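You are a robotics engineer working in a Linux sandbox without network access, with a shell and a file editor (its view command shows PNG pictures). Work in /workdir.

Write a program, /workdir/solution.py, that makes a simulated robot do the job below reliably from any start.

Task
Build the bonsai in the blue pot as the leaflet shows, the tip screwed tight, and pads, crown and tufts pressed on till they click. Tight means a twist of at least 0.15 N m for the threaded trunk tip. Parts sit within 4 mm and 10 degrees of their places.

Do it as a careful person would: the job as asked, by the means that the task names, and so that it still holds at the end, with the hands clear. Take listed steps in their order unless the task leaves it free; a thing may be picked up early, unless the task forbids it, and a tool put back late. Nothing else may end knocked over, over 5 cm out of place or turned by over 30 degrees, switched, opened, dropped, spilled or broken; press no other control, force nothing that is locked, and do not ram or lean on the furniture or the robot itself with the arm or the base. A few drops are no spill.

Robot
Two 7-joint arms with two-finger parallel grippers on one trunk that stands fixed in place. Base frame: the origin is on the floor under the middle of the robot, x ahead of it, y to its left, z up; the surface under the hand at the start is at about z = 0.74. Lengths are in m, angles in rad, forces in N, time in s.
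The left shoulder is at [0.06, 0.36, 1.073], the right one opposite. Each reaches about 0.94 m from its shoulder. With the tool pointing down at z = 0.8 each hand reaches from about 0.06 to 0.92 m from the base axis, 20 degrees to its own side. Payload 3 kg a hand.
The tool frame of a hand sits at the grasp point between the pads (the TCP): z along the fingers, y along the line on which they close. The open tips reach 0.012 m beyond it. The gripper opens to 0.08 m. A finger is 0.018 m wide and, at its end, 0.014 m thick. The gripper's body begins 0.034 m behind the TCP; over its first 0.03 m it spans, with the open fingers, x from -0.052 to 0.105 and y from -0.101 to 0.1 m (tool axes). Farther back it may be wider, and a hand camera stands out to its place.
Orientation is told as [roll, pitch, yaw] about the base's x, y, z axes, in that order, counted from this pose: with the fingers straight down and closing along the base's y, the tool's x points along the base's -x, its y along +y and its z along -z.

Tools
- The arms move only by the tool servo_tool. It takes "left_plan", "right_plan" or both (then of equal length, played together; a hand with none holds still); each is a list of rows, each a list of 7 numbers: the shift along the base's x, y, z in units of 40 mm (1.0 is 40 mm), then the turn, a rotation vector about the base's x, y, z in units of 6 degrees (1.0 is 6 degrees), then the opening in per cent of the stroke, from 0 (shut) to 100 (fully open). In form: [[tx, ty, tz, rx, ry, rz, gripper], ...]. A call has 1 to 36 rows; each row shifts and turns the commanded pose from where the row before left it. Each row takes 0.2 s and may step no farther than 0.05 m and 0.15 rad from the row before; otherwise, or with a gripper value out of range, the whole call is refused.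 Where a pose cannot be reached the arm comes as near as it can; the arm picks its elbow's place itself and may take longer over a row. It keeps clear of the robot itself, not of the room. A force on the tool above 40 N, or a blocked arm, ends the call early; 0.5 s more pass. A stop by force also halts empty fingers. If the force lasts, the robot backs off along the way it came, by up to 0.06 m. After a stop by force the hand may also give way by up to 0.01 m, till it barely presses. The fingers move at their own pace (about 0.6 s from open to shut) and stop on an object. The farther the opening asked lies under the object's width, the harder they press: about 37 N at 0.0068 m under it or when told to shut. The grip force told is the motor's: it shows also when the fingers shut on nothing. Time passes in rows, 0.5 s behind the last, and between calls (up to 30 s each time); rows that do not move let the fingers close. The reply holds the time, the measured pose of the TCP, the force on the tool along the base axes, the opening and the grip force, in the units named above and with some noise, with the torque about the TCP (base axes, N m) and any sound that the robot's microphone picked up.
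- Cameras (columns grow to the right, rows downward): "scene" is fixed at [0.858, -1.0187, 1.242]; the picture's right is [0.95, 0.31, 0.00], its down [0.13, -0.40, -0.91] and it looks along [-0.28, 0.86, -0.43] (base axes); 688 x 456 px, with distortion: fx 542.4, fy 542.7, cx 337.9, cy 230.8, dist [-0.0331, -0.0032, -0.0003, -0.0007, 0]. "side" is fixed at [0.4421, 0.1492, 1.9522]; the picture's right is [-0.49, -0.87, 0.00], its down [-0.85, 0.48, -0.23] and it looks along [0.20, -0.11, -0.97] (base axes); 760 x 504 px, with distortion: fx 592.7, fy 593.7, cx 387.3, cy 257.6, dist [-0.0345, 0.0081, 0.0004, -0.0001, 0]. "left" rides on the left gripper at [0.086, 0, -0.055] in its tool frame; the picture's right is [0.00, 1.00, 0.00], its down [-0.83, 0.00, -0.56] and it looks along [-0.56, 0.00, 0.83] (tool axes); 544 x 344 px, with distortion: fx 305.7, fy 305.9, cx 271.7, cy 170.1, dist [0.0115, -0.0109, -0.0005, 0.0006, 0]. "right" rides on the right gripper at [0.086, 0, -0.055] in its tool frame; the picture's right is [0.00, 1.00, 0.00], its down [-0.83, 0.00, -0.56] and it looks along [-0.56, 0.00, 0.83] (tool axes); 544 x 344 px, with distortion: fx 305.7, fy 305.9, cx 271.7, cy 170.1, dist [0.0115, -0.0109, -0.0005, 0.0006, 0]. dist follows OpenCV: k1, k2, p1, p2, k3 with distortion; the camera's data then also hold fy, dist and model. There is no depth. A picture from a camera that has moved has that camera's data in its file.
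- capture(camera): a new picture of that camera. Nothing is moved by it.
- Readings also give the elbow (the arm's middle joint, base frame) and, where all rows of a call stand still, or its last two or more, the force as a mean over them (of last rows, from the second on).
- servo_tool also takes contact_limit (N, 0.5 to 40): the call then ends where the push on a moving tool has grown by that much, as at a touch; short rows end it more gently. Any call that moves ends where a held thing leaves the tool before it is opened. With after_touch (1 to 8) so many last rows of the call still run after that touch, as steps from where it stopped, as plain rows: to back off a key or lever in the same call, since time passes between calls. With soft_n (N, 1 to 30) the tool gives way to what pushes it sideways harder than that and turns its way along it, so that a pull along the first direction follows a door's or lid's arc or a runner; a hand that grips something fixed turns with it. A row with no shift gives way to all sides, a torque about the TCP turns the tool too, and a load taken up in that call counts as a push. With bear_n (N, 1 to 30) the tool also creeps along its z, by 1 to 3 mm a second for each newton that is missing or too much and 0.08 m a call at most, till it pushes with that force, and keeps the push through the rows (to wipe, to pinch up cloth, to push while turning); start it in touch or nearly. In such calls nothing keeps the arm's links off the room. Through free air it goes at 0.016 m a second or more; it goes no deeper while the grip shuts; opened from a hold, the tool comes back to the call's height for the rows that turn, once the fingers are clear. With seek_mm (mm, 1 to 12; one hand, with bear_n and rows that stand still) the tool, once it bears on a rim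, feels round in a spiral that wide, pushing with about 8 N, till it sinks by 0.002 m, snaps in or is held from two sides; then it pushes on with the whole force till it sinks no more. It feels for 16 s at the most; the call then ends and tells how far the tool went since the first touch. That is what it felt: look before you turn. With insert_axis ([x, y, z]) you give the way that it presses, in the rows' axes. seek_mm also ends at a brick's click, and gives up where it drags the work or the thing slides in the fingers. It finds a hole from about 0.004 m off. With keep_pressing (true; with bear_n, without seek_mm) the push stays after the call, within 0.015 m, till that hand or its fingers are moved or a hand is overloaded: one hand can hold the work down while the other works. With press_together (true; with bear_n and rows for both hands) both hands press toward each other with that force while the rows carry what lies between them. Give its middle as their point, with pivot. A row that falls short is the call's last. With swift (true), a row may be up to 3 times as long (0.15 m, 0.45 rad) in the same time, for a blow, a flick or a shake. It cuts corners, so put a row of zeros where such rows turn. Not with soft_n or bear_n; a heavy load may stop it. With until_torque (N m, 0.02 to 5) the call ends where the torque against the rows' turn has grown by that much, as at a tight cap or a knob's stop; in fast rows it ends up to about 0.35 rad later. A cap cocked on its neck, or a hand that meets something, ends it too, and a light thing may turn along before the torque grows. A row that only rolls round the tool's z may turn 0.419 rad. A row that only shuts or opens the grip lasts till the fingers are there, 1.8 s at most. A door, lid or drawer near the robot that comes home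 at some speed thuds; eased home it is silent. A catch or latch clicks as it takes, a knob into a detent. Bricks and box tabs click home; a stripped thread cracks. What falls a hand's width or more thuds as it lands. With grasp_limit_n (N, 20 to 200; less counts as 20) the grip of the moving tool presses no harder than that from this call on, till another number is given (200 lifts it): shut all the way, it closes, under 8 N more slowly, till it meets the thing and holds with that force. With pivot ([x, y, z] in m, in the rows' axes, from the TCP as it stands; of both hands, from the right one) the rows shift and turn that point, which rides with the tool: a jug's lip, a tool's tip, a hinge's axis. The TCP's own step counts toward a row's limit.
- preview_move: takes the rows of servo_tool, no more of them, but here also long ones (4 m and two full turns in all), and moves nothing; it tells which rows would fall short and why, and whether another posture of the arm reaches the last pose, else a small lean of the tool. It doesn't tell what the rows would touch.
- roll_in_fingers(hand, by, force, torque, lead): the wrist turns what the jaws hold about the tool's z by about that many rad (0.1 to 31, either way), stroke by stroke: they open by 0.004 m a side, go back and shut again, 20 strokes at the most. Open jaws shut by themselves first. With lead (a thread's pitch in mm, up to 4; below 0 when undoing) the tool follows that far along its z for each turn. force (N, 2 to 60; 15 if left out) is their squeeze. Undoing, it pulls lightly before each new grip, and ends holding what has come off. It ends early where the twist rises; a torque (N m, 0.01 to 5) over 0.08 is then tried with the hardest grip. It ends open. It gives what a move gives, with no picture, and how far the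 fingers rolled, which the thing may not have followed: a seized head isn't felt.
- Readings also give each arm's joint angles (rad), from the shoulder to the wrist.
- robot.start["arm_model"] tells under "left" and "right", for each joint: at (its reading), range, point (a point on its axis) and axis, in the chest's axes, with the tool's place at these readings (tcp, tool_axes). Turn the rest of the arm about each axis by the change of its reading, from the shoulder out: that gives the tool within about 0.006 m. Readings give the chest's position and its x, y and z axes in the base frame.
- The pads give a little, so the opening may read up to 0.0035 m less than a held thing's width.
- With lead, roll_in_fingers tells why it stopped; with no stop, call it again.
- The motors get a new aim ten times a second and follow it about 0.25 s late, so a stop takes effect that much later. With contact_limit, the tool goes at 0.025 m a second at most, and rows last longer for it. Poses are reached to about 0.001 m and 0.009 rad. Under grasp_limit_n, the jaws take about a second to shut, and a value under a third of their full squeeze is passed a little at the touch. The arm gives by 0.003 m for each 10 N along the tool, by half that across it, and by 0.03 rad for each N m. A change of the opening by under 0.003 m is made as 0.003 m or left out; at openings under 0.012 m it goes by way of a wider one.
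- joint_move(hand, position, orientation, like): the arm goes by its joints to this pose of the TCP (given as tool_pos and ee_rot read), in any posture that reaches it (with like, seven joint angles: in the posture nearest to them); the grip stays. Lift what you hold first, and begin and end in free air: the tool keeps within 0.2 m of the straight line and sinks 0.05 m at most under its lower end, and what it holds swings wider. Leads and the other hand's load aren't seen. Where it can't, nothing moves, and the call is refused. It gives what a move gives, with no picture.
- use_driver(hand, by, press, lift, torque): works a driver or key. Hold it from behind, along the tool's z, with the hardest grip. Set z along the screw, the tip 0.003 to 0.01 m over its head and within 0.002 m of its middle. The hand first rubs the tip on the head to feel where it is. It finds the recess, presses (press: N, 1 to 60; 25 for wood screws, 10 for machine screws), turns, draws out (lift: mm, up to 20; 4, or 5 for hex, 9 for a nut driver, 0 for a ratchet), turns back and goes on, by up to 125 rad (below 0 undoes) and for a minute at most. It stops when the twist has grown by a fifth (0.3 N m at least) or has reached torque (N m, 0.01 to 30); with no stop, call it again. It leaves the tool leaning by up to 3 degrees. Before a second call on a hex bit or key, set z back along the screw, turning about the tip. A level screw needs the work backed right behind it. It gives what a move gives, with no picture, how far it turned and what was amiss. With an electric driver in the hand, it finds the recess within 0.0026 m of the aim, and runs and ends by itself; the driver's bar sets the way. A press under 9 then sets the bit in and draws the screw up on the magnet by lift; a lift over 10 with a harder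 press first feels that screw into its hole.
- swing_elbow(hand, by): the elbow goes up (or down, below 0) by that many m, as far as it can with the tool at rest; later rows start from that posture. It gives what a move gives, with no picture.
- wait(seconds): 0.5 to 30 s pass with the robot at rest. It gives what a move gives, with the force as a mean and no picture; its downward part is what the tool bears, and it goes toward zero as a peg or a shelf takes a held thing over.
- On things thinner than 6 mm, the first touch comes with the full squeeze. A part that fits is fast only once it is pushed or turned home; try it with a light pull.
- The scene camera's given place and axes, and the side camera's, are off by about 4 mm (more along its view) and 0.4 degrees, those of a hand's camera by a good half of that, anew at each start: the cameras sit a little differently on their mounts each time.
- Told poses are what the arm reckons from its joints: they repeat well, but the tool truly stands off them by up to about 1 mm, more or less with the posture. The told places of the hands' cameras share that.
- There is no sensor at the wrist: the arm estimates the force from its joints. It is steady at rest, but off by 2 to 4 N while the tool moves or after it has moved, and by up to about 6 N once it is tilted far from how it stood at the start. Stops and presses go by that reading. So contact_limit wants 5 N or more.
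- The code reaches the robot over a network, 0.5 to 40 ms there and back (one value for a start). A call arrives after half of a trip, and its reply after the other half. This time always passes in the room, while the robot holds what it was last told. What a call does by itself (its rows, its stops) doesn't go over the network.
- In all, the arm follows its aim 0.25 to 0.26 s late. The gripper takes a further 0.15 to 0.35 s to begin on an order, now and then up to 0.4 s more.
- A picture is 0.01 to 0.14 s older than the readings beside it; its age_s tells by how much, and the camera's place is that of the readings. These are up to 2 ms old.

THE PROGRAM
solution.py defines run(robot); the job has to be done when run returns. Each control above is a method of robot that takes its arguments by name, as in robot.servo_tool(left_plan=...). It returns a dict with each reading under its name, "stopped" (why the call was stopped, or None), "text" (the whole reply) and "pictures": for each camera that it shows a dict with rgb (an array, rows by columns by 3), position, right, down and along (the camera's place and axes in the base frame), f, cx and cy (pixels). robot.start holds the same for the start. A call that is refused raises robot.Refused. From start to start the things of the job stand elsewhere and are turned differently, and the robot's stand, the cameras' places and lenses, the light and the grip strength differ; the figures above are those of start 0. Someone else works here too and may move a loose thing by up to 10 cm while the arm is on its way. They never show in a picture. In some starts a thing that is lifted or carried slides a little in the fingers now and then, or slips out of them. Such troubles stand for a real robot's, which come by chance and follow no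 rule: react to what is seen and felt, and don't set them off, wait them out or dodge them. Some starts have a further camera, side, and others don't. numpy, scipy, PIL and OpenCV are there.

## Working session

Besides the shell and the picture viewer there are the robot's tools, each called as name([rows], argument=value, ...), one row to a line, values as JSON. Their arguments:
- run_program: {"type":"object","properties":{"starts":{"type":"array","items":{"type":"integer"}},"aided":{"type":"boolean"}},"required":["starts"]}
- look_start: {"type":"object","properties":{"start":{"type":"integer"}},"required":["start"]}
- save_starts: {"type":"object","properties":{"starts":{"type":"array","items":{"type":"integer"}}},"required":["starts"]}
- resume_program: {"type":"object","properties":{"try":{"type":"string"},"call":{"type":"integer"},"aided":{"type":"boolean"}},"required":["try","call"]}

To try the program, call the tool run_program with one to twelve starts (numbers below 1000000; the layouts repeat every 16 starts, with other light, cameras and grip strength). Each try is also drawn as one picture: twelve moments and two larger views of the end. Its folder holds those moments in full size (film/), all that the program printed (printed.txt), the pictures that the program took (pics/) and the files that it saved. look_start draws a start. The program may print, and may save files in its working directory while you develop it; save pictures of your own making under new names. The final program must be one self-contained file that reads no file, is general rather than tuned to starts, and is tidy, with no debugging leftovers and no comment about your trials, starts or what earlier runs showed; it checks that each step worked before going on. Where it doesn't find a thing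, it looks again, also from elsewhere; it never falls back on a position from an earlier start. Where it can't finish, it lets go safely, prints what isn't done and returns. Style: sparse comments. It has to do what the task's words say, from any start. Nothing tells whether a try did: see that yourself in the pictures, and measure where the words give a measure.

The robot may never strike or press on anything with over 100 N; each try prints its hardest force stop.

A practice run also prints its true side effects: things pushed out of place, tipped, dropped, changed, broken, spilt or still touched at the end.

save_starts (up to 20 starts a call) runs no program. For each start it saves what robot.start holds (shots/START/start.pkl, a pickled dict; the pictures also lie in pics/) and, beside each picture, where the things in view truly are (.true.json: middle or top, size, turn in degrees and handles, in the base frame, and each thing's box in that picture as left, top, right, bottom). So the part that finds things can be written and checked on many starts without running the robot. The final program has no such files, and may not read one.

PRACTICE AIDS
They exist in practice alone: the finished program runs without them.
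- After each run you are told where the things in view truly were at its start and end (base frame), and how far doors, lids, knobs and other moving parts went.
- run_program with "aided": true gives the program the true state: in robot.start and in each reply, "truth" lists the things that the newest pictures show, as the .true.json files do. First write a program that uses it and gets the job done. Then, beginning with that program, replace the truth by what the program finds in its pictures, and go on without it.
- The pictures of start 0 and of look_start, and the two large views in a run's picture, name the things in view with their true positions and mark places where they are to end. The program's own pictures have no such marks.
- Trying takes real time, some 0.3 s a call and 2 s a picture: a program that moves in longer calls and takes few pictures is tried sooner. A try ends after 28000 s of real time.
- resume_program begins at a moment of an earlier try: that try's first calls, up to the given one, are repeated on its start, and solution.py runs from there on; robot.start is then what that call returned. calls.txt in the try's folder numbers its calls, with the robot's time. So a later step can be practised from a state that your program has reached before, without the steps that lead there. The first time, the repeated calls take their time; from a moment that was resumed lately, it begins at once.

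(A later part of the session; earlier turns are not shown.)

```bash
cd /workdir; cat src/i_job.py
```

```text
# ---------------------------------------------------------------- the job

SURVEY = [(0.40, 0.42, -22), (0.58, 0.42, -18), (0.62, 0.42, 12), (0.62, 0.24, 12), (0.62, 0.08, -15), (0.40, 0.10, -22)]
SURVEY_HEIGHT = 0.34
NEAR_POT = 0.3
AWKWARD = 2.0  # a plan's cost above which shifting the pot is worth while
POT_LEEWAY = 0.04
THREAD_LEAD, THREAD_TURN, TIGHT = 1.5, 27, 0.18  # mm, rad, N m
ATTEMPTS = 3


class Builder:
    def __init__(self, robot):
        readings = dict(robot.start)
        self.hands = [Hand(robot, name, readings) for name in HANDS]
        self.bench, self.steps = Bench(), leaflet_steps()
        self.pot_home = None

    # -- getting about

    def other(self, hand):
        return self.hands[hand is self.hands[0]]

    def park(self, hand):
        home = facing((0.33, hand.side * 0.48, self.bench.floor + SURVEY_HEIGHT))
        if norm(difference(hand.tool, home)) > 0.02:
            hand.travel(home, self.bench.balls(), self.bench.floor)
            hand.unwind()

    def move(self, hand, goal):
        self.park(self.other(hand))
        hand.travel(goal, np.vstack([self.bench.balls(), self.other(hand).as_balls()]), self.bench.floor)

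    # -- looking

    def survey(self):
        views = {hand: [] for hand in self.hands}
        for hand in self.hands:
            hand.opening = OPEN
            for x, y, pitch in SURVEY:
                self.move(hand, facing((x, hand.side * y, self.bench.floor + SURVEY_HEIGHT), 0, pitch))
                views[hand].append(hand.look())
            hand.gain[:] = 1 / table_colour(views[hand])
        return sum(views.values(), [])

    def look_round(self, hand, point, distance, count):
        """Pictures of a point from reachable poses that differ as much as they can."""
        bench, sight = self.bench, apply(hand.camera, UP * distance)
        tools = [facing((0, 0, 0), yaw, pitch) for yaw in range(0, 360, 20) for pitch in (-35, -15, 10)]
        tools = np.array([shifted(T, point - apply(T, sight)) for T in tools])
        tools = tools[hand.rate(tools, OPEN, bench.balls() + [0, 0, 0, 0.015], bench.floor + 0.1, 0) < 0.6]
        chosen = []
        while len(chosen) < min(count, len(tools)):
            chosen.append(max(tools, key=lambda T: min(norm(difference(T, U)[3:]) for U in chosen or tools[:1])))
        views = []
        for T in sorted(chosen, key=lambda T: hand.chain.solve(T[None])[0][0, 6]):
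            self.move(hand, T)
            views.append(hand.look())
        return views

    def calibrate(self, survey):
        """Learns how the hand cameras really sit, from pictures of the pot and of the fingers."""
        bench, mounts = self.bench, [hand.mount for hand in self.hands]
        views = sum((self.look_round(hand, apply(bench.pot, UP * 0.1), 0.235, 4) for hand in self.hands[::-1]), [])
        views += [view for view in survey if view.inside(view.project(bench.pot[:3, 3]), 30)]
        model, hidden, pot = bench.pot_model(), [bench.hidden(view) for view in views], bench.pot
        for fingers in (False, True):
            pot = fit_pose(model, pot, views, doubt(0.005, 0.003, 0.003, 0.05), (8, 8, 6, 4, 3, 2), hidden, mounts, fingers).T
        if sum(fit_pose(model, pot, [view], np.full(6, 1e-4), (2,), [mask]).belied(0.4)
               for view, mask in zip(views, hidden)) > 1:
            for mount in mounts:
                mount[:] = 0
            raise Trouble("the pot moved while it was looked at")
        bench.floor = pot[2, 3]
        bench.pot = self.pot_home = pose(yawed(heading(pot[:3, 0])), pot[:3, 3])

    def take_stock(self):
        """Finds the pot and all loose parts afresh."""
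        bench, views = self.bench, self.survey()
        bench.map_fixtures(views)
        if not bench.find_pot(views):
            raise Trouble("the pot was not found")
        if self.pot_home is None:
            self.calibrate(views)
        bench.find_parts(views, {step.kind for step in self.steps if step not in bench.built})

    def refit_part(self, part, views):
        T, lying = part.T, tilt_of(part.T) > 0.1
        if part.kind in SECTIONS or lying:
            spread = doubt(0.004, 0.003, 0.06, 0.1)
        else:
            spread = doubt(0.004, 0.0005, 0.005, 0.001)
        fit = fit_pose(MODELS[part.kind], T, views, spread, (10, 6, 4, 3), [self.bench.hidden(v, pot=True) for v in views])
        if fit.belied(0.45):
            raise Trouble(f"the {part.kind} is not where it was")
        part.T = fit.T if part.kind in SECTIONS else untwisted(fit.T, T)

    def refit_pot(self, views):
        bench = self.bench
        fit = fit_pose(bench.pot_model(), bench.pot, views, doubt(0.0015, 0.0004, 0.001, 0.015), (8, 5, 3, 2),
                       [bench.hidden(view) for view in views])
        if fit.latest > 80 and fit.belied(0.42):
            raise Trouble("the pot is not where it was")
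        bench.pot = pose(yawed(heading(fit.T[:3, 0])), [*fit.T[:2, 3], bench.floor])
        return fit.T

    def refit_built(self, step, pot, views, height=0.0007):
        return fit_pose(self.bench.pot_model(step), pot @ step.seat, views, doubt(0.0007, height, 0.006, 0.03),
                        (8, 5, 3, 2), [self.bench.hidden(view) for view in views])

    def refit_seat(self, step, views):
        """The pose of a step's seat as these pictures show it."""
        pot = self.refit_pot(views)
        if step.on is not None:
            pot = self.refit_built(step.on, pot, views).T @ inverse(step.on.seat)
        return pot @ step.seat

    @staticmethod
    def fit_held(hand, start, view):
        kind = hand.part.kind
        spread = [0.003, 0.001, 0.003, 0.02, 0.08, 0.02] if kind in SECTIONS else [0.003, 0.001, 0.003, 0.01, 0.05, 0.01]
        fit = fit_pose(MODELS[kind], start, [view.from_tool()], np.array(spread), (14, 10, 6, 4, 3))
        if fit.belied(0.4):
            raise Trouble(f"the {kind} has shifted in the fingers")
        return fit.T if kind in SECTIONS else untwisted(fit.T, start)

    def refit_hold(self, hand, view):
        """Corrects the held part's pose; a round part's uneven outline only tells how far it has slid."""
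        seen = self.fit_held(hand, hand.seen, view)
        if hand.part.kind in SECTIONS:
            hand.hold = hand.seen = seen
        elif norm(difference(seen, hand.seen)[:3]) > 0.002:
            hand.hold, hand.seen = seen @ inverse(hand.seen) @ hand.hold, seen
        view.load = hand.part.kind, hand.hold

    # -- planning

    def ahead(self, part, step):
        """The obstacles as they will be when the step's turn comes."""
        bench, index = self.bench, self.steps.index(step)
        gone = {step.kind for step in self.steps[len(bench.built):index]} - {step.kind for step in self.steps[index:]}
        return bench.balls([part] + [other for other in bench.loose if other.kind in gone], self.steps[:index])

    def at_part(self, part, balls):
        return Visit(equivalents(part.kind, part.T), balls, self.bench.floor)

    def at_seat(self, step, balls, pot=None):
        seat = (self.bench.pot if pot is None else pot) @ step.seat
        return Visit(equivalents(step.kind, seat), balls, self.bench.floor, PLAY_TO_LEAVE, step.entry)

    def plan(self, part, step, enough=0.0):
        balls = self.ahead(part, step)
        return plan_carry(self.hands, holds(part.kind, step.entry), self.at_part(part, balls), self.at_seat(step, balls),
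                          enough=enough)

    def plan_alone(self, part, pot=None, enough=0.0):
        """How to pick a part up if no other lay about."""
        balls = self.bench.balls(self.bench.loose, pot=pot)
        return plan_carry(self.hands, holds(part.kind), self.at_part(part, balls), enough=enough)

    def serves(self, pot, thing):
        """Whether a part can be picked up, or a step's seat be reached with ease, with the pot standing so."""
        if isinstance(thing, Part):
            return self.plan_alone(thing, pot, enough=9) is not None
        balls = self.bench.balls(self.bench.loose, self.steps[:self.steps.index(thing)], pot)
        plan = plan_carry(self.hands, holds(thing.kind, thing.entry), self.at_seat(thing, balls, pot), enough=AWKWARD)
        return plan is not None and plan.cost < AWKWARD

    def first_serving(self, pots, things):
        for pot in pots:
            failed = next((thing for thing in things if not self.serves(pot, thing)), None)
            if failed is None:
                return pot
            things = [failed] + [thing for thing in things if thing is not failed]
        return None

    # -- carrying

    def take(self, part, plan):
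        """Picks the part up; False where the closer look shows that the plan won't do."""
        hand, hold, bench, views = plan.hand, plan.hold, self.bench, []
        part.T, hand.opening = plan.start, hold.width + PLAY_TO_PICK
        self.move(hand, shifted(part.T @ inverse(hold.T), UP * HIGH))
        for height in (LOW, 0.03):
            views.append(hand.look())
            self.refit_part(part, views)
            tool = part.T @ inverse(hold.T)
            if not hand.clears(tool, bench.balls([part]), bench.floor):
                return False
            hand.settle(shifted(tool, UP * height))
        if hand.feel(tool) > 0.003:
            raise Trouble(f"the fingers met something beside the {part.kind}")
        hand.settle(tool)
        hand.jaws(0)
        if not max(hold.width - 0.009, 0.002) < hand.width < hold.width + 0.003:
            hand.jaws(hold.width + PLAY_TO_PICK)
            raise Trouble(f"the grip missed the {part.kind}")
        hand.part, hand.hold, hand.gripped = part, inverse(hand.tool) @ part.T, hand.width
        hand.hold[1, 3] = hold.T[1, 3]
        bench.loose.remove(part)
        hand.seen = self.fit_held(hand, hand.hold, hand.look())
        hand.rise(0.04, 0.008)
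        return True

    @staticmethod
    def let_go(hand):
        hand.jaws(hand.width + PLAY_TO_LEAVE + 0.003)
        hand.part = None

    def set_down(self, hand, goal):
        part, tool = hand.part, goal @ inverse(hand.hold)
        self.move(hand, shifted(tool, UP * LOW))
        hand.feel(shifted(tool, -UP * 0.001))
        part.T = grounded(part.kind, hand.tool @ hand.hold, self.bench.floor)
        self.bench.loose.append(part)
        self.let_go(hand)
        hand.rise(LOW, 0.01)

    def move_aside(self, part, step=None):
        """Takes a part to a free spot, given a step to one from which it can go to its seat; tells whether it did."""
        bench, kind, balls = self.bench, part.kind, self.bench.balls([part])
        tilt = tilt_of(part.T) * (tilt_of(part.T) > 1.2)
        spots = Visit(bench.free_spots(part, tilt), balls, bench.floor, PLAY_TO_LEAVE)
        plan = len(spots.poses) and plan_carry(self.hands, holds(kind), self.at_part(part, balls), spots)
        if plan and step:
            served = spots.poses[np.isfinite(spots.costs(plan.hand, plan.hold))]
            later = self.ahead(part, step)
            starts = Visit(np.vstack([equivalents(kind, T)[:36:9] for T in served]), later, bench.floor)
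            onward = plan_carry(self.hands, holds(kind, step.entry), starts, self.at_seat(step, later))
            if onward:
                spots.poses = equivalents(kind, onward.start)
                plan = plan_carry(self.hands, holds(kind), self.at_part(part, balls), spots) or plan
            elif norm(plan.goal[:2, 3] - part.T[:2, 3]) < 0.12:
                return False
        if plan and self.take(part, plan):
            self.set_down(plan.hand, plan.goal)
            if tilt or kind in SECTIONS:
                self.take_stock()
        return bool(plan)

    def free_up(self, part, step):
        """Moves the part to a better spot, or else a neighbour out of its way; tells whether it did."""
        if self.move_aside(part, step):
            return True
        plan = self.plan_alone(part)
        for other in self.bench.loose[:] if plan else ():
            visit = Visit(plan.start[None], placed(other.T, BALLS[other.kind]), self.bench.floor)
            if other is not part and np.isinf(visit.costs(plan.hand, plan.hold)[0]) and self.move_aside(other):
                return True
        return False

    def shift_pot(self, goal):
        """Clears the way, lifts the bare pot a little by its rod and sets it down at the goal."""
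        bench, swept = self.bench, self.bench.swept(goal)
        bench.reserved = np.vstack([bench.reserved, swept])
        for _ in range(8):
            if not any(map(self.move_aside, bench.in_way(swept))):
                break
        plan = plan_carry(self.hands, pot_holds(), *(Visit(T[None], bench.fixtures, bench.floor) for T in (bench.pot, goal)))
        if bench.in_way(swept) or not plan:
            return
        hand, hold = plan.hand, inverse(plan.hold.T)
        hand.opening = 0.03
        self.move(hand, shifted(bench.pot @ hold, UP * LOW))
        self.refit_pot([hand.look()])
        hand.settle(shifted(bench.pot @ hold, UP * LOW))
        hand.feel(bench.pot @ hold)
        hand.jaws(0)
        if not 0.003 < hand.width < ROD_WIDTH + 0.002:
            raise Trouble("the grip missed the pot's rod")
        hand.rise(0.008, CREEP)
        way, start = difference(goal, bench.pot), bench.pot
        hand.follow(*((shifted(nudged(start, way * t) @ hold, UP * 0.008), SLOW) for t in np.linspace(0.1, 1, 10)),
                    (goal @ hold, CREEP))
        bench.pot = nudged(goal, difference(hand.tool, goal @ hold) * [1, 1, 0, 0, 0, 1])
        hand.jaws(0.03)
        hand.rise(LOW, 0.01)
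        self.refit_pot([hand.look()])

    def place_pot(self):
        """Shifts the bare pot where it bars a part or has a seat out of reach; it ends close to where it stood."""
        bench = self.bench
        for part in [part for part in bench.loose if bench.distance(part) < NEAR_POT]:
            if not self.serves(bench.pot, part):
                spot = self.first_serving(bench.pot_spots(bench.pot, (POT_LEEWAY, 0.08, 0.12)), [part])
                if spot is not None:
                    self.shift_pot(spot)
                    for _ in range(3):
                        if bench.distance(part) > NEAR_POT or part.T[0, 3] < bench.pot[0, 3] or not self.free_up(part, None):
                            break
        near_home = norm(bench.pot[:3, 3] - self.pot_home[:3, 3]) < POT_LEEWAY + 0.004
        stay = bench.pot if near_home else self.pot_home
        things = [step for step in self.steps if step.kind not in SECTIONS] + [
            part for part in bench.loose if bench.distance(part) < NEAR_POT and part.T[0, 3] > bench.pot[0, 3] - 0.05]
        spot = self.first_serving([stay], things)
        if spot is None:
            spot = self.first_serving(bench.pot_spots(self.pot_home, (POT_LEEWAY,)), things)
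        spot = stay if spot is None else spot
        if spot is not bench.pot:
            self.shift_pot(spot)
        bench.reserved = bench.reserved[:0]

    def make_room(self):
        """Moves aside the parts that the growing tree would hem in."""
        bench = self.bench
        for step in {step.kind: step for step in self.steps[len(bench.built) + 1:]}.values():
            for part in bench.parts(step.kind):
                for _ in range(3):
                    if bench.distance(part) > NEAR_POT or self.plan(part, step, enough=9) or not self.free_up(part, step):
                        break

    def fetch(self, step):
        """Picks up a part for the step, moving it or its neighbours aside where one grasp won't do."""
        for _ in range(6):
            parts = self.bench.parts(step.kind)[:3]
            if not parts:
                raise Trouble(f"no {step.kind} was found")
            part, plan = next(((part, plan) for part in parts for plan in [self.plan(part, step)] if plan), (None, None))
            if plan and self.take(part, plan):
                return plan
            if not plan and not any(self.free_up(part, step) for part in parts):
                break
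        raise Trouble(f"no grasp takes the {step.kind} to its place")

    # -- assembling

    def bring(self, step, plan):
        """Takes the held part to just above its entry; returns the part's pose when seated."""
        hand, views = plan.hand, []
        offset = inverse(self.bench.pot @ step.seat) @ plan.goal
        self.move(hand, shifted(plan.goal @ inverse(hand.hold), UP * (step.entry + HIGH)))
        for height in (LOW, 0.014):
            views.append(hand.look())
            self.refit_hold(hand, views[-1])
            goal = self.refit_seat(step, views) @ offset
            hand.settle(shifted(goal @ inverse(hand.hold), UP * (step.entry + height)))
        return goal

    @staticmethod
    def lower(hand, goal, by):
        """Lowers the held part till it touches or is `by` above the goal; returns its height above the goal."""
        if height_over(hand, goal) > by:
            hand.feel(shifted(hand.aim, UP * (by - height_over(hand, goal))))
        if hand.lost:
            raise Trouble(f"the {hand.part.kind} slipped out")
        return height_over(hand, goal)

    def seat_rock(self, hand, step, goal):
        across = yawed(heading(hand.tool[:3, 1]) + np.pi / 2)
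        for offset in np.vstack([[0, 0, 0], ring(0, 0, 0, 1.8, 4)[[0, 2, 1, 3]], ring(0, 0, 0, 3.2, 8)]) * MM:
            hand.settle(shifted(goal @ inverse(hand.hold), across @ offset + UP * (step.entry + 0.005)))
            if self.lower(hand, goal, -0.003) < 0.003:
                return
            hand.rise(0.004)
        raise Trouble(f"the {step.name} did not find its hollow")

    def press_on(self, hand, step, goal):
        hand.clicked = False
        self.lower(hand, goal, -0.002)
        for force in (19, 24, 29):
            if not hand.clicked:
                hand.press(force, seek=6 * (height_over(hand, goal) > 0.004))
        if not hand.clicked:
            raise Trouble(f"the {step.name} did not click")

    def thread(self, hand, step, goal, drop):
        depth = drop or -0.002
        for _ in range(3):
            if self.lower(hand, goal, depth) < drop + 0.003:
                return
            hand.press(9, seek=3)
        raise Trouble(f"the {step.name} did not slide down the rod")

    def stand_tip(self, hand, step, goal):
        if self.lower(hand, goal, 0.003) > step.entry - 0.0025:
            hand.press(8, seek=3)
        if height_over(hand, goal) > step.entry - 0.0025:
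            raise Trouble("the tip did not find the stud")

    def screw_tip(self, step):
        bench, opening = self.bench, 0.04
        tools = shifted(bench.pot @ step.seat, UP * 0.004) @ YAWS @ inverse(pose(DOWNWARD, UP * 0.017))
        costs = [hand.rate(tools, opening + 0.005, bench.balls(), bench.floor, HIGH) for hand in self.hands]
        hand, cost = min(zip(self.hands, costs), key=lambda pair: np.sort(pair[1])[:18].clip(0, 3).sum())
        tool = tools[cost.argmin()]
        hand.opening = opening
        self.move(hand, shifted(tool, UP * LOW))
        tool[:2, 3] = self.refit_seat(step, [hand.look()])[:2, 3]
        hand.settle(shifted(tool, UP * 0.03))
        hand.feel(tool)
        hand.settle(tool)
        hand.jaws(0)
        if not 0.02 < hand.width < 0.029:
            bench.built.remove(step)
            raise Trouble("the tip is not on the stud")
        turned = 0.0
        for squeeze in (26, 26, 35, 50, 50):
            for _ in range(3):
                reply = hand.note(hand.robot.roll_in_fingers(hand=hand.name, by=max(THREAD_TURN + 3 - turned, 8),
                                                             lead=THREAD_LEAD, torque=TIGHT + 0.04))
                turned += reply["fingers rolled"]
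                if reply["stopped"] or turned > THREAD_TURN:
                    break
            stops = 0
            for torque in (TIGHT + 0.1, TIGHT, TIGHT, TIGHT):
                if stops < 2:
                    hand.jaws(opening)
                    hand.turn_wrist(hand.chain.range[6].mean())
                    stops += hand.twist(torque, squeeze)
            hand.opening = opening
            hand.play([np.zeros(6)], grasp_limit_n=200)
            hand.turn_wrist(hand.chain.range[6].mean())
            if stops == 2:
                hand.rise(LOW)
                return hand
        raise Trouble("the tip did not get tight")

    def place(self, step):
        plan = self.fetch(step)
        hand, goal = plan.hand, self.bring(step, plan)
        if step.kind in HOLLOWS:
            self.seat_rock(hand, step, goal)
        elif step.kind in SECTIONS:
            self.thread(hand, step, goal, plan.hold.drop)
        elif step.kind == "tip":
            self.stand_tip(hand, step, goal)
        else:
            self.press_on(hand, step, goal)
        self.let_go(hand)
        self.bench.built.append(step)
        hand.rise(max(step.entry - height_over(hand, goal), 0) + LOW, 0.01)
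        return hand

    def confirm(self, hand, step):
        views = [hand.look()]
        self.refit_built(step, self.refit_pot(views), views, height=0.004)

    def do(self, step):
        hand = None if step in self.bench.built else self.place(step)
        if step.kind == "tip":
            hand = self.screw_tip(step)
        if hand:
            self.confirm(hand, step)

    def free_hands(self):
        """Backs both hands out and lays down what they still hold."""
        bench = self.bench
        for hand in self.hands:
            if hand.lost:
                hand.part = None
            if not hand.part and not hand.opening:
                hand.opening = max(hand.width + 0.01, 0.03)
                hand.play([np.zeros(6)], grasp_limit_n=200)
            if hand.tool[2, 3] < bench.floor + 0.26:
                hand.rise(bench.floor + 0.26 - hand.tool[2, 3])
            if hand.part:
                part = hand.part
                spots = np.vstack([bench.free_spots(part, tilt) for tilt in {0.0, tilt_of(part.T) * (tilt_of(part.T) > 1.2)}])
                costs = hand.rate(spots @ inverse(hand.hold), hand.width + 0.01, bench.balls(), bench.floor, LOW)
                self.set_down(hand, spots[costs.argmin()])

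    def attempt(self, step, fresh):
        """Tries a step till it is done, taking stock after each trouble; tells whether it is."""
        for _ in range(ATTEMPTS):
            try:
                if not fresh:
                    self.free_hands()
                    self.take_stock()
                    if not self.bench.built:
                        self.place_pot()
                    self.make_room()
                self.do(step)
                return True
            except Trouble as trouble:
                print(f"{step.name}: {trouble}")
                fresh = False
        return False

    def build(self):
        done = 0
        while done < len(self.steps) and self.attempt(self.steps[done], fresh=done > 0):
            done += 1
        self.free_hands()
        for hand in self.hands:
            self.park(hand)
        missing = [step.name for step in self.steps[done:]]
        print("Not done: " + ", ".join(missing) if missing else "The bonsai is built.")


def height_over(hand, goal):
    return (hand.tool @ hand.hold)[2, 3] - goal[2, 3]


def run(robot):
    Builder(robot).build()
```

```bash
cd /workdir; cat tmp/dev.py tmp/mk.sh tmp/ed.py; ls runs | tail -12
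```

```text
# ================================================================ DEV
import time as _time, pickle as _pickle
np.set_printoptions(precision=1, suppress=True, linewidth=200)
_R = {'calls': 0, 'states': {}}
_LOG = open("log.txt", "w")
def _log(*a):
    print(f"[{_R['r'].get('t', 0):.0f}|{_time.process_time():.0f}|c{_R['calls']}]", *a, flush=True, file=_LOG)
def _p(T): return f"{T[:3, 3] * 1e3} z{T[:3, 2].round(2).tolist()} h{np.degrees(heading(T[:3, 0])):.1f}"
def _d(A, B):
    d = difference(A, B); return f"{d[:3] * 1e3}mm {np.degrees(d[3:])}deg"
def _wrap(cls, name, after):
    f = getattr(cls, name)
    def g(self, *a, **k):
        return after(f, self, *a, **k)
    setattr(cls, name, g)
class _Count:
    def __init__(s, r): s.r = r; s.start = r.start; s.Refused = r.Refused
    def __getattr__(s, k):
        f = getattr(s.r, k)
        def g(**a):
            _R['calls'] += 1
            return f(**a)
        return g
def _init(f, self, robot):
    f(self, _Count(robot)); _R['r'] = self.hands[0].readings; _R['b'] = self; _R['n'] = 0
_wrap(Builder, '__init__', _init)
def _note(f, self, reply):
    st = str(reply['stopped'])
    if (reply['stopped'] and 'changed by as' not in st) or reply.get('heard') or 'fingers rolled' in reply:
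        _log('   ', self.name, 'stopped:', st[:150], '| heard', reply.get('heard'), 'F', reply[self.name + '_force'], 'w', reply[self.name + '_gripper_width'], 'z', reply[self.name + '_tool_pos'][2],
             [(k[-12:], v) for k, v in reply.items() if 'went' in k or 'rolled' in k])
    return f(self, reply)
_wrap(Hand, 'note', _note)
def _look(f, self):
    pic = self.robot.capture(camera=self.name)["pictures"][self.name]
    v = self.view(pic); _R['n'] += 1; v.n = _R['n']
    _R.setdefault('views', {})[v.n] = (self.name, {k: x for k, x in pic.items() if k != 'rgb'}, self.mount.copy(), self.gain.copy(), v.tool, v.width, v.load)
    return v
_wrap(Hand, 'look', _look)
_fit = fit_pose
def fit_pose(model, start, views, *a, **k):
    fit = _fit(model, start, views, *a, **k)
    if _R.get('tag'):
        _log('  ', _R['tag'], [v.n for v in views], _d(fit.T, start), f"share {fit.share():.2f} n{len(fit.seen)} last {fit.seen[-fit.latest:].mean() if fit.latest else 0:.2f} n{fit.latest}")
        _R.setdefault('fits', []).append((_R['tag'], [v.n for v in views], model.points.astype('f4'), model.pieces, start, fit.T))
    return fit
def _tag(name):
    def w(f, self, *a, **k):
        _R['tag'] = name
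        try: return f(self, *a, **k)
        finally: _R['tag'] = None
    return w
for _n in ('refit_part', 'refit_pot', 'refit_built'): _wrap(Builder, _n, _tag(_n[6:]))
_fh = Builder.fit_held
Builder.fit_held = staticmethod(lambda *a: _tag('held')(lambda s, *a: _fh(*a), None, *a))
def _state(self):
    b = self.bench
    return _pickle.dumps((dict(b.__dict__, loose=[(p.kind, p.T) for p in b.loose], built=len(b.built)), self.pot_home,
                          [(h.mount, h.gain, h.aim, h.opening) for h in self.hands]))
def _stock(f, self):
    f(self); b = self.bench
    _log('pot', _p(b.pot), 'mounts', [(h.mount * 1e3) for h in self.hands])
    _log('loose', len(b.loose), [(p.kind, *(p.T[:2, 3] * 1e3).round().astype(int).tolist(), round(np.degrees(tilt_of(p.T)))) for p in b.loose])
    _R['states'][_R['calls']] = _state(self)
    if 'bench' not in _R:
        _R['bench'] = _pickle.dumps((dict(b.__dict__, loose=[(p.kind, p.T) for p in b.loose], built=[]), {k: v for k, v in self.hands[0].robot.start.items() if k != 'pictures'}))
        open('bench.pkl', 'wb').write(_R['bench'])
_wrap(Builder, 'take_stock', _stock)
def _take(f, self, part, p):
    T = p.hold.T
    _log('plan', part.kind, p.hand.name, f"cost {p.cost:.2f} lean {np.degrees(np.arctan2(-T[0, 2], -T[2, 2])):.0f} w {p.hold.width * 1e3:.0f} at {apply(T, grip_point(part.kind)) * 1e3} drop {p.hold.drop * 1e3:.0f}", 'from', _p(p.start @ inverse(T)), 'to', _p(p.goal @ inverse(T)))
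    r = f(self, part, p)
    _log('  took' if r else '  REPLAN', part.kind, 'w', p.hand.width, 'grip', p.hand.readings[p.hand.name + '_finger_force'])
    return r
_wrap(Builder, 'take', _take)
def _say(name, text):
    def w(f, self, *a, **k):
        _log('>>', name, text(self, *a)); return f(self, *a, **k)
    _wrap(Builder, name, w)
_say('move_aside', lambda s, p, *a: (p.kind, p.T[:2, 3] * 1e3))
_say('shift_pot', lambda s, T: _d(T, s.bench.pot))
_say('make_room', lambda s: '')
_say('confirm', lambda *a: '')
_wrap(Hand, 'unwind', lambda f, s: (lambda q: (f(s), np.abs(q - s.joints).max() > .1 and _log('    unwound', s.name, q.round(2).tolist(), s.joints.round(2).tolist())))(s.joints))
_lower = Builder.lower
def _lw(hand, goal, by):
    h = _lower(hand, goal, by); _R['goal'] = goal
    _log(f'  lowered to {h * 1e3:.1f} (asked {by * 1e3:.0f}) off', _d(hand.tool @ hand.hold, goal), 'F', hand.readings[hand.name + '_force'], 'w', hand.width); return h
Builder.lower = staticmethod(_lw)
def _press(f, self, force, seek=0):
    f(self, force, seek); _log(f'  pressed {force} seek {seek} off', _d(self.tool @ self.hold, _R['goal']), 'F', self.readings[self.name + '_force'], 'w', self.width)
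_wrap(Hand, 'press', _press)
def _do(f, self, step):
    _log('==', self.steps.index(step), step.name); _R['states'][_R['calls']] = _state(self); f(self, step)
_wrap(Builder, 'do', _do)
_print = print
def print(*a, **k):
    _print(*a, **k)
    if 'file' not in k: _print('!!!', *a, file=_LOG, flush=True)
def _rt(f, self, tools, goal):
    try: f(self, tools, goal)
    finally:
        q = self.chain.solve(goal[None])[0][0]
        if np.abs(q - self.joints).max() > 0.8 or norm(difference(self.tool, goal)[:3]) > 0.003:
            _log('    travel', self.name, _d(self.tool, goal), 'ik', q.round(2).tolist(), 'real', self.joints.round(2).tolist())
_wrap(Hand, 'run_through', _rt)
_run = run
def _dump(): _pickle.dump({k: _R.get(k) for k in ('views', 'fits', 'states')}, open('dev.pkl', 'wb'))
def run(robot):
    try: _run(robot)
    finally: _dump()
def _resume(robot, folder, call):
    start = _pickle.load(open(f'/workdir/runs/{folder}/bench.pkl', 'rb'))[1]
    start['pictures'] = _pickle.load(open('/workdir/shots/0/start.pkl', 'rb'))['pictures']
    d, home, hs = _pickle.loads(_pickle.load(open(f'/workdir/runs/{folder}/dev.pkl', 'rb'))['states'][call])
    class R:
        def __getattr__(s, k): return getattr(robot, k)
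    r = R(); r.start = start
    B = Builder(r)
    B.hands[0].readings.update(robot.start)
    b = B.bench; b.__dict__.update(d); b.loose = [Part(*p) for p in d['loose']]; b.built = B.steps[:d['built']]; B.pot_home = home
    for h, (m, g, aim, o) in zip(B.hands, hs):
        h.mount[:] = m; h.gain[:] = g; h.aim = aim; h.opening = o; h.camera = pose(np.array([[0, 1, 0], [-.8305, 0, -.557], [-.557, 0, .8305]]).T, [.086, 0, -.055])
    _R['calls'] = call; _R['bench'] = 1
    open('bench.pkl', 'wb').write(open(f'/workdir/runs/{folder}/bench.pkl', 'rb').read())
    return B
#!/bin/bash
# mk.sh [extra files]: builds solution.py
cd /workdir; cat src/[a-z]_*.py "$@" > solution.py; python3 -m py_compile solution.py && wc -l solution.py
def sub(f,a,b):
    s=open('/workdir/src/'+f).read(); assert s.count(a)==1,(f,a,s.count(a)); open('/workdir/src/'+f,'w').write(s.replace(a,b))
def cut(f,a,b,new):
    s=open('/workdir/src/'+f).read(); i=s.index(a); j=s.index(b,i) if b else len(s); open('/workdir/src/'+f,'w').write(s[:i]+new+s[j:])
024_start1
025_start1
026_start1
027_start1
028_start1
029_start1
030_start64
030_start67
030_start69
030_start71
030_start75
030_start79
```

```bash
cd /workdir/runs; cut -c1-260 030_start71/log.txt | grep -v '^\S*    \(part\|pot\|held\|built\) \[' | head -70; echo; cut -c1-260 030_start79/log.txt | grep -v '^\S*    \(pot\|held\|built\) \[' | head -90
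```

```text
[48|5|c27]     travel right [0.5 0.4 0.2]mm [0.1 0.1 0.2]deg ik [1.81, 0.43, -1.14, 2.27, -0.16, 0.23, -2.2] real [0.39, 0.2, 0.28, 2.19, -1.05, 0.47, -1.6]
[88|10|c44] pot [590.5  15.  740.3] z[0.0, 0.0, 1.0] h-88.9 mounts [array([ 0.2, -1.1, -7.4,  0.6,  5.1,  0.9,  0.5]), array([ 0.2,  2. , -4.9, -3.1, -0.3, -4.9,  3.1])]
[88|10|c44] loose 20 [('crown', 395, -248, 0), ('pad', 503, -418, 0), ('pad', 778, -283, 0), ('pad', 410, -138, 0), ('pad', 383, 22, 0), ('pad', 723, -418, 0), ('pad', 395, -393, 0), ('pad', 748, -183, 0), ('pad', 583, -200, 0), ('tuft', 385, -55, 0), ('tuft',
[88|17|c44] >> make_room 
[88|25|c44] >> move_aside ('tip', array([716.2, 110.6]))
[88|33|c44] plan tip left cost 3.23 lean -105 w 26 at [0.  0.  7.5] drop 0 from [718.1 118.7 761.3] z[-0.2, 0.11, -0.98] h72.5 to [ 498.2 -255.9  761.3] z[0.1, -0.22, -0.97] h-8.4
[126|34|c49]   REPLAN tip w 0.0356 grip 0.0
[126|34|c49] >> move_aside ('tip', array([719.4, 110.1]))
[126|41|c49] plan tip left cost 4.49 lean 95 w 26 at [-4.  0.  8.] drop 0 from [719.  114.8 760.6] z[-0.07, 0.04, -1.0] h-99.6 to [ 508.2 -246.1  761.2] z[0.01, -0.05, -1.0] h108.6
[144|42|c55]     left stopped: stopped in row 12 (left hand): the arm was blocked (forearm on something outside); the commanded pose is now the measured one | heard None F [-1.0, -0.2, 0.2] w 0.0356 z 0.7751 []
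!!! large rock: the fingers met something beside the tip
[172|42|c70]     unwound left [0.34, -1.04, -0.63, 2.73, -0.55, 1.39, 0.1] [-0.4, -0.84, -0.02, 2.77, -0.02, 1.22, -0.4]
[187|50|c82] pot [590.5  15.1 740.3] z[-0.0, -0.0, 1.0] h-88.9 mounts [array([ 0.2, -1.1, -7.4,  0.6,  5.1,  0.9,  0.5]), array([ 0.2,  2. , -4.9, -3.1, -0.3, -4.9,  3.1])]
[187|50|c82] loose 20 [('crown', 393, -248, 0), ('pad', 410, -138, 0), ('pad', 503, -418, 0), ('pad', 778, -283, 0), ('pad', 723, -418, 0), ('pad', 383, 22, 0), ('pad', 395, -393, 0), ('pad', 748, -183, 0), ('pad', 583, -200, 0), ('tuft', 385, -55, 0), ('tuft'
[187|56|c82] >> make_room 
[187|63|c82] >> move_aside ('tip', array([716. , 110.8]))
[187|75|c82] plan tip left cost 3.43 lean -105 w 26 at [0.  0.  7.5] drop 0 from [718.  118.8 761.2] z[-0.19, 0.12, -0.97] h72.2 to [ 498.1 -258.4  761.2] z[0.11, -0.22, -0.97] h-8.4
[226|75|c85]   REPLAN tip w 0.0356 grip 0.1
[226|75|c85] >> move_aside ('tip', array([719.5, 110.9]))
[226|78|c85] == 0 large rock
[226|86|c85] plan large rock left cost 0.63 lean -8 w 36 at [0.  0.  7.5] drop 0 from [395.9 103.  766.8] z[-0.07, 0.12, -0.99] h118.7 to [558.4 -50.9 804.1] z[-0.1, -0.09, -0.99] h-136.8
[253|86|c99]   took large rock w 0.0332 grip 27.6
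[263|87|c107]   lowered to 7.6 (asked -3) off [ 0.  -0.2  7.6]mm [ 0.  -0.2  0.1]deg F [-0.5, 0.0, -0.8] w 0.0332
[266|87|c110]   lowered to 7.9 (asked -3) off [-0.9 -0.8  7.9]mm [ 0.   0.3 -0.3]deg F [-1.3, 0.8, -2.2] w 0.0332
[270|87|c114]   lowered to 8.1 (asked -3) off [1.5 0.6 8.1]mm [ 0.  -0.1  0.2]deg F [-1.3, 0.3, -1.6] w 0.0332
[274|87|c119]   lowered to 8.8 (asked -3) off [ 2.1 -1.6  8.8]mm [-0.2 -0.5 -0.2]deg F [-1.1, -0.9, -0.2] w 0.0332
[279|87|c124]   lowered to 1.9 (asked -3) off [-0.7  0.7  1.9]mm [-0.1  0.   0.1]deg F [-0.3, 0.4, 0.1] w 0.0332
[282|87|c126] >> confirm 
[282|87|c127] == 1 medium rock
[282|97|c127] plan medium rock right cost 0.78 lean -0 w 28 at [0.  0.  7.5] drop 0 from [447.1  36.2 762.8] z[0.0, -0.0, -1.0] h-176.1 to [619.7 -58.7 800.3] z[0.0, 0.0, -1.0] h-90.0
[316|98|c142]   took medium rock w 0.0248 grip 27.0
[328|99|c150]   lowered to -1.0 (asked -3) off [ 0.2  0.6 -1. ]mm [-0.   0.4 -0. ]deg F [-0.2, 0.5, 3.6] w 0.0248
[331|99|c152] >> confirm 
[331|99|c153] == 2 small rock
[331|117|c153] plan small rock left cost 1.30 lean -0 w 22 at [0.  0.  7.5] drop 0 from [442.3 -58.5 760.8] z[-0.0, -0.0, -1.0] h-166.1 to [552.7  86.7 798.3] z[0.0, 0.0, -1.0] h130.0
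[369|117|c164]   took small rock w 0.0212 grip 26.8
[379|117|c173]   lowered to 4.9 (asked -3) off [ 0.2 -0.6  4.9]mm [-0.2 -0.  -0. ]deg F [-0.8, 0.2, -1.0] w 0.0212
[383|117|c176]   lowered to 5.1 (asked -3) off [-0.4  0.9  5.1]mm [ 0.4 -0.2 -0. ]deg F [-1.5, -0.7, -0.8] w 0.0212
[386|117|c179]   lowered to 0.1 (asked -3) off [ 1.  -1.4  0.1]mm [-0.2 -0.4 -0. ]deg F [-2.5, -0.5, 4.6] w 0.0212
[390|117|c181] >> confirm 
[390|117|c182] == 3 tuft
[390|120|c182] plan tuft left cost 1.17 lean -8 w 28 at [0.  0.  7.5] drop 0 from [753.4  63.  756.8] z[-0.12, -0.07, -0.99] h-150.0 to [550.4 -10.3 803.1] z[0.07, 0.12, -0.99] h60.0
[406|120|c192]   took tuft w 0.0256 grip 26.8
[420|121|c199]   lowered to 1.1 (asked -2) off [ 0.  -0.2  1.1]mm [ 0.1 -0.  -0. ]deg F [-3.5, 1.3, 4.9] w 0.0256
[420|121|c200]     left stopped: None | heard snap F [-8.2, 4.7, 18.5] w 0.0256 z 0.8031 []
[422|121|c200]   pressed 19 seek 0 off [-0.6 -0.1 -0.3]mm [ 0.1 -0.1 -0. ]deg F [-8.2, 4.7, 18.5] w 0.0256
[426|121|c202] >> confirm 
[426|121|c203] == 4 tuft
[426|126|c203] plan tuft left cost 0.91 lean -0 w 28 at [0.  0.  7.5] drop 0 from [385.  -55.  756.8] z[0.0, 0.0, -1.0] h60.0 to [550.1  50.6 803.1] z[0.0, 0.0, -1.0] h120.0
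[443|127|c213]   took tuft w 0.0256 grip 26.9
[453|127|c220]   lowered to 6.3 (asked -2) off [-0.3  0.2  6.3]mm [ 0.  -0.   0.1]deg F [-1.4, -0.7, -1.3] w 0.0256
[453|127|c221]     left stopped: stopped in row 3 (left hand): it sank and bears again, or is held from two sides; the commanded pose is now the measured one | heard snap F [-1.3, -1.1, 0.4] w 0.0256 z 0.8026 [(' first touch', [-0.002, -0.0001, -0.001])]
[460|127|c221]   pressed 19 seek 6 off [-2.1  0.5 -0.2]mm [-0.1 -0.7  0.1]deg F [-1.3, -1.1, 0.4] w 0.0256
[463|127|c223] >> confirm 
[463|127|c224] == 5 red section
[463|128|c224] plan red left cost 2.04 lean -41 w 41 at [ 0.  0. 11.] drop 33 from [409.9 330.7 771.3] z[-0.62, -0.17, -0.76] h-165.9 to [604.1  33.3 820.1] z[0.13, -0.64, -0.75] h-78.4
[477|129|c234]   took red w 0.038 grip 26.6
[491|129|c241]   lowered to 33.3 (asked 33) off [ 0.1 -0.1 33.3]mm [-0.1  0.3 -0.1]deg F [0.9, -1.1, -1.3] w 0.038
[496|129|c243] >> confirm 
[496|129|c244] == 6 yellow section
[496|130|c244] plan yellow left cost 1.39 lean -41 w 38 at [0. 0. 8.] drop 10 from [449.1 497.7 765.7] z[0.34, -0.68, -0.65] h-54.1 to [604.4  18.7 843.9] z[0.09, 0.65, -0.75] h81.8
[513|130|c257]   took yellow w 0.0352 grip 27.2
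[533|131|c265]   lowered to 10.3 (asked 10) off [-0.2  0.1 10.3]mm [ 0.1  0.1 -0.1]deg F [-2.7, 0.7, -0.9] w 0.0352
[538|131|c267] >> confirm 
[538|131|c268] == 7 blue section
[538|136|c268] plan blue left cost 1.68 lean -15 w 35 at [0. 0. 5.] drop 44 from [386.4 207.3 768.4] z[-0.3, -0.06, -0.95] h-163.1 to [608.2  21.5 868.7] z[-0.24, -0.1, -0.97] h-158.2
[556|136|c278]   took blue w 0.0324 grip 27.1
[569|137|c286]   lowered to 45.2 (asked 44) off [ 0.1  0.2 45.2]mm [0.1 0.1 0.3]deg F [-0.5, -0.5, -0.7] w 0.0324
[573|137|c288] >> confirm 
[573|137|c289] == 8 white section

[84|10|c43] pot [644.2  20.1 742.1] z[0.0, 0.0, 1.0] h-90.0 mounts [array([ 1.5, -0.9, -2.9, -2.5, 10.5,  2.9, -3.8]), array([-0.5, -1.5, -2.4,  0.1,  4.3, -0.8, -3.3])]
[84|10|c43] loose 20 [('crown', 808, -90, 0), ('pad', 453, -473, 0), ('pad', 708, -413, 0), ('pad', 553, -455, 0), ('pad', 595, -308, 0), ('pad', 775, -300, 0), ('pad', 775, 72, 0), ('pad', 570, -133, 0), ('pad', 638, -218, 0), ('tuft', 520, 37, 0), ('tuft', 5
[84|17|c43] >> make_room 
[84|23|c43] >> move_aside ('white', array([897.4,  88.9]))
[84|24|c43] plan white left cost 2.65 lean -41 w 13 at [-1.1 55.3 22.6] drop 0 from [864.  135.3 774. ] z[0.62, 0.26, -0.74] h21.6 to [464.7  48.9 773.9] z[0.33, -0.57, -0.75] h-60.0
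[112|25|c46]    part [21] [-0.7 -2.2  0.5]mm [-1.7  1.3 -0.6]deg share 0.96 n170 last 0.96 n170
[113|25|c48]    part [21, 22] [ 0.2 -0.4 -0.6]mm [-0.7 -0.4  0. ]deg share 0.45 n410 last 0.08 n239
!!! large rock: the white is not where it was
[141|25|c63]     unwound left [0.11, -0.94, -0.45, 2.75, -0.37, 1.3, -0.06] [-0.39, -0.84, -0.02, 2.77, -0.02, 1.22, -0.4]
[155|33|c75] pot [644.3  19.9 742. ] z[-0.0, -0.0, 1.0] h-90.0 mounts [array([ 1.5, -0.9, -2.9, -2.5, 10.5,  2.9, -3.8]), array([-0.5, -1.5, -2.4,  0.1,  4.3, -0.8, -3.3])]
[155|33|c75] loose 20 [('crown', 808, -90, 0), ('pad', 553, -455, 0), ('pad', 453, -473, 0), ('pad', 708, -413, 0), ('pad', 595, -308, 0), ('pad', 775, -300, 0), ('pad', 775, 72, 0), ('pad', 638, -218, 0), ('pad', 570, -133, 0), ('tuft', 520, 37, 0), ('tuft', 
[155|37|c75] >> shift_pot [-34.6 -20.    0. ]mm [  0.  -0. -20.]deg
[190|42|c86] >> make_room 
[190|53|c86] >> move_aside ('pad', array([ 570. , -132.5]))
[190|55|c86] plan pad right cost 0.27 lean -0 w 52 at [0. 0. 5.] drop 0 from [ 570.  -132.5  756.1] z[0.0, 0.0, -1.0] h-110.0 to [ 765.  -200.   756.1] z[0.0, 0.0, -1.0] h-140.0
[218|55|c89]    part [37] [ 0.9 -1.1 -0. ]mm [ 0.  0. -0.]deg share 0.99 n83 last 0.99 n83
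[220|55|c91]    part [37, 38] [-0.1  0.1 -0.1]mm [ 0.  0. -0.]deg share 0.99 n182 last 0.99 n99
[228|56|c98]   took pad w 0.0486 grip 33.9
[237|57|c102] == 0 large rock
[237|66|c102] plan large rock right cost 0.61 lean -8 w 36 at [0.  0.  7.5] drop 0 from [461.7 -48.1 768.4] z[0.12, -0.07, -0.99] h-28.3 to [556.8 -50.5 806.1] z[-0.13, -0.05, -0.99] h-160.0
[252|66|c104]    part [40] [ 1.9  0.9 -0.1]mm [-0.  0.  0.]deg share 0.88 n66 last 0.88 n66
[254|66|c106]    part [40, 41] [-0.   0.1 -0.1]mm [-0.  0.  0.]deg share 0.81 n163 last 0.75 n97
[263|66|c114]   took large rock w 0.0328 grip 33.8
[275|67|c122]   lowered to 7.4 (asked -3) off [-0.2 -0.6  7.4]mm [0.1 0.3 0. ]deg F [0.4, 0.9, 1.2] w 0.0328
[280|67|c126]   lowered to 2.7 (asked -3) off [-1.1 -0.7  2.7]mm [-0.2 -0.2 -0. ]deg F [-2.3, 1.5, 1.0] w 0.0328
[283|67|c128] >> confirm 
[283|67|c129] == 1 medium rock
[283|75|c129] plan medium rock right cost 0.81 lean -0 w 28 at [0.  0.  7.5] drop 0 from [ 477.  -108.7  764.3] z[-0.0, 0.0, -1.0] h-171.4 to [610.4 -78.8 802.1] z[0.0, 0.0, -1.0] h-110.0
[293|75|c131]    part [46] [-0.4  0.6  0.1]mm [-0.  0. -0.]deg share 0.86 n57 last 0.86 n57
[295|75|c133]    part [46, 47] [-0.1 -0.3  0.1]mm [ 0.  0. -0.]deg share 0.79 n138 last 0.78 n81
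[303|75|c140]   took medium rock w 0.0263 grip 34.2
[312|76|c148]   lowered to -0.3 (asked -3) off [ 0.8 -0.6 -0.3]mm [-0.  -0.1 -0. ]deg F [-0.5, 2.6, 3.0] w 0.0263
[315|76|c150] >> confirm 
[315|76|c151] == 2 small rock
[315|92|c151] plan small rock left cost 1.35 lean -0 w 22 at [0.  0.  7.5] drop 0 from [543.7 112.6 762.6] z[0.0, 0.0, -1.0] h153.5 to [600.2  80.2 800.1] z[-0.0, 0.0, -1.0] h110.0
[341|92|c154]    part [52] [0.  0.3 0.1]mm [ 0.  0. -0.]deg share 0.89 n45 last 0.89 n45
[343|92|c156]    part [52, 53] [-0.4  0.2  0.1]mm [ 0.  0. -0.]deg share 0.90 n102 last 0.91 n57
[350|92|c162]   took small rock w 0.0211 grip 34.6
[362|93|c174]   lowered to 5.7 (asked -3) off [ 0.1 -0.6  5.7]mm [-0.1  0.1  0.2]deg F [-0.8, -0.6, -1.3] w 0.0211
[366|93|c178]   lowered to 0.2 (asked -3) off [-0.8  1.1  0.2]mm [-0.1  0.1 -0.3]deg F [-0.8, -2.8, 0.3] w 0.0211
[369|93|c180] >> confirm 
[369|93|c181] == 3 tuft
[369|96|c181] plan tuft left cost 0.97 lean -0 w 28 at [0.  0.  7.5] drop 0 from [520.   37.5 758.6] z[0.0, 0.0, -1.0] h160.0 to [563.4  -9.5 804.9] z[-0.0, 0.0, -1.0] h-140.0
[375|96|c183]    part [58] [0.2 2.  0. ]mm [-0.  0.  0.]deg share 0.91 n56 last 0.91 n56
[377|96|c185]    part [58, 59] [-0.3  0.2 -0. ]mm [-0. -0.  0.]deg share 0.92 n118 last 0.90 n61
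[386|96|c193]   took tuft w 0.0257 grip 34.1
[395|97|c199]   lowered to 6.9 (asked -2) off [-0.5 -0.2  6.9]mm [ 0.1 -0.   0. ]deg F [-0.5, -0.2, -0.1] w 0.0257
[395|97|c200]     left stopped: stopped in row 3 (left hand): it sank and bears again, or is held from two sides; the commanded pose is now the measured one | heard snap F [-1.6, 0.3, 2.8] w 0.0257 z 0.8049 [(' first touch', [-0.0017, -0.0001, -0.0011])]
[402|97|c200]   pressed 19 seek 6 off [-2.1 -0.4  0.5]mm [-0.2 -0.4 -0.1]deg F [-1.6, 0.3, 2.8] w 0.0257
[405|97|c202] >> confirm 
[405|97|c203] == 4 tuft
[405|101|c203] plan tuft right cost 0.90 lean -0 w 28 at [0.  0.  7.5] drop 0 from [ 550.  -210.   758.6] z[0.0, 0.0, -1.0] h-130.0 to [581.7  45.9 804.9] z[0.0, 0.0, -1.0] h-70.0
[419|101|c206]    part [64] [-0.4 -1.2 -0. ]mm [ 0.  0. -0.]deg share 0.96 n57 last 0.96 n57
[422|101|c210]    part [64, 65] [-0.3 -0.  -0.1]mm [-0.  0. -0.]deg share 0.97 n134 last 0.96 n77
[431|102|c218]   took tuft w 0.0255 grip 34.2
[440|102|c224]   lowered to 8.5 (asked -2) off [0.2 0.  8.5]mm [ 0.1 -0.1 -0.1]deg F [-0.3, 0.1, 1.1] w 0.0255
[440|102|c225]     right stopped: stopped in row 3 (right hand): it sank and bears again, or is held from two sides; the commanded pose is now the measured one | heard snap F [2.5, -1.2, 2.6] w 0.0255 z 0.8051 [(' first touch', [0.0001, -0.0014, -0.008])]
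[444|102|c225]   pressed 19 seek 6 off [ 0.8 -1.3  0.2]mm [ 0.2 -0.  -0.1]deg F [2.5, -1.2, 2.6] w 0.0255
[447|102|c227] >> confirm 
[447|102|c228] == 5 red section
[447|103|c228] plan red left cost 1.97 lean -41 w 41 at [ 0.  0. 11.] drop 33 from [441.6 271.1 773.1] z[-0.58, -0.33, -0.75] h-153.0 to [627.9  11.9 821.9] z[-0.22, -0.62, -0.75] h-109.2
[457|104|c231]    part [70] [0.  0.5 1.6]mm [ 1.2  0.6 -0.9]deg share 0.64 n242 last 0.64 n242
[459|104|c233]    part [70, 71] [ 0.1 -0.2 -0.9]mm [0.1 0.3 0.5]deg share 0.66 n507 last 0.73 n268
[468|104|c241]   took red w 0.0374 grip 33.7
[480|104|c247]   lowered to 47.3 (asked 33) off [ 0.7 -0.2 47.3]mm [ 0.  -0.2  0.2]deg F [1.5, -0.8, -1.6] w 0.0374
[501|104|c248]   pressed 9 seek 3 off [-2.2 -0.1 12.3]mm [-1.6 -2.  -1.5]deg F [1.3, -1.0, 6.9] w 0.0374
[501|104|c248]   lowered to 12.3 (asked 33) off [-2.2 -0.1 12.3]mm [-1.6 -2.  -1.5]deg F [1.3, -1.0, 6.9] w 0.0374
[507|104|c250] >> confirm 
[507|104|c251] == 6 yellow section
[507|105|c251] plan yellow left cost 1.48 lean -41 w 38 at [ 0.  0. 11.] drop 7 from [622.7 426.4 776.7] z[-0.27, -0.49, -0.83] h-114.2 to [624.    8.2 847.9] z[-0.33, -0.57, -0.75] h-120.1
[512|105|c253]    part [76] [ 1.4 -1.  -0.3]mm [0.2 0.2 0.7]deg share 0.96 n362 last 0.96 n362
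[514|105|c256]    part [76, 77] [ 0.2  0.1 -0.5]mm [ 0. -0. -0.]deg share 0.97 n867 last 0.98 n506
[523|105|c264]   took yellow w 0.0335 grip 33.8
[538|106|c271]   lowered to 7.3 (asked 7) off [0.9 0.1 7.3]mm [ 0.   0.1 -0. ]deg F [-0.5, -1.3, 0.2] w 0.0335
[543|106|c273] >> confirm 
[543|106|c274] == 7 blue section
[543|106|c274] plan blue left cost 1.44 lean -0 w 35 at [0. 0. 8.] drop 41 from [421.8 152.3 766.7] z[-0.13, 0.22, -0.97] h37.5 to [621.1  -0.9 873.6] z[0.0, 0.0, -1.0] h9.8
[551|106|c276]    part [82] [ 6.  -5.7 -4.9]mm [-11.1  -5.6   1.5]deg share 0.47 n350 last 0.47 n350
[554|106|c279]    part [82, 83] [ 0.9 -0.2 -0.1]mm [-1.9 -2.1 -5.9]deg share 0.66 n891 last 0.65 n538
[554|106|c279]   REPLAN blue w 0.0446 grip 0.1
[554|107|c279] plan blue left cost 2.10 lean -41 w 35 at [ 0.  0. 11.] drop 0 from [421.4 145.4 763.6] z[0.39, 0.52, -0.76] h53.3 to [614.9  -4.5 873.9] z[0.57, 0.33, -0.75] h29.8
[557|107|c281]    part [84] [-0.4 -0.5  1.6]mm [ 0.9 -0.3 -0.6]deg share 0.94 n320 last 0.94 n320
[559|108|c283]    part [84, 85] [-0.1 -0.2 -0.6]mm [-0.2  0.2  0.1]deg share 0.95 n765 last 0.96 n450
[568|108|c290]   took blue w 0.0313 grip 33.4
[582|108|c298]   lowered to 0.3 (asked -2) off [-0.1  0.8  0.3]mm [ 0.1 -0.1 -0.1]deg F [0.5, 3.9, 4.1] w 0.0313
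[587|108|c300] >> confirm 
[587|108|c301] == 8 white section
[587|109|c301] >> move_aside ('white', array([914.5,  41.9]))
!!! white section: no grasp takes the white to its place
[625|117|c326] pot [603.    0.1 742.6] z[-0.0, -0.0, 1.0] h-110.1 mounts [array([ 1.5, -0.9, -2.9, -2.5, 10.5,  2.9, -3.8]), array([-0.5, -1.5, -2.4,  0.1,  4.3, -0.8, -3.3])]
```

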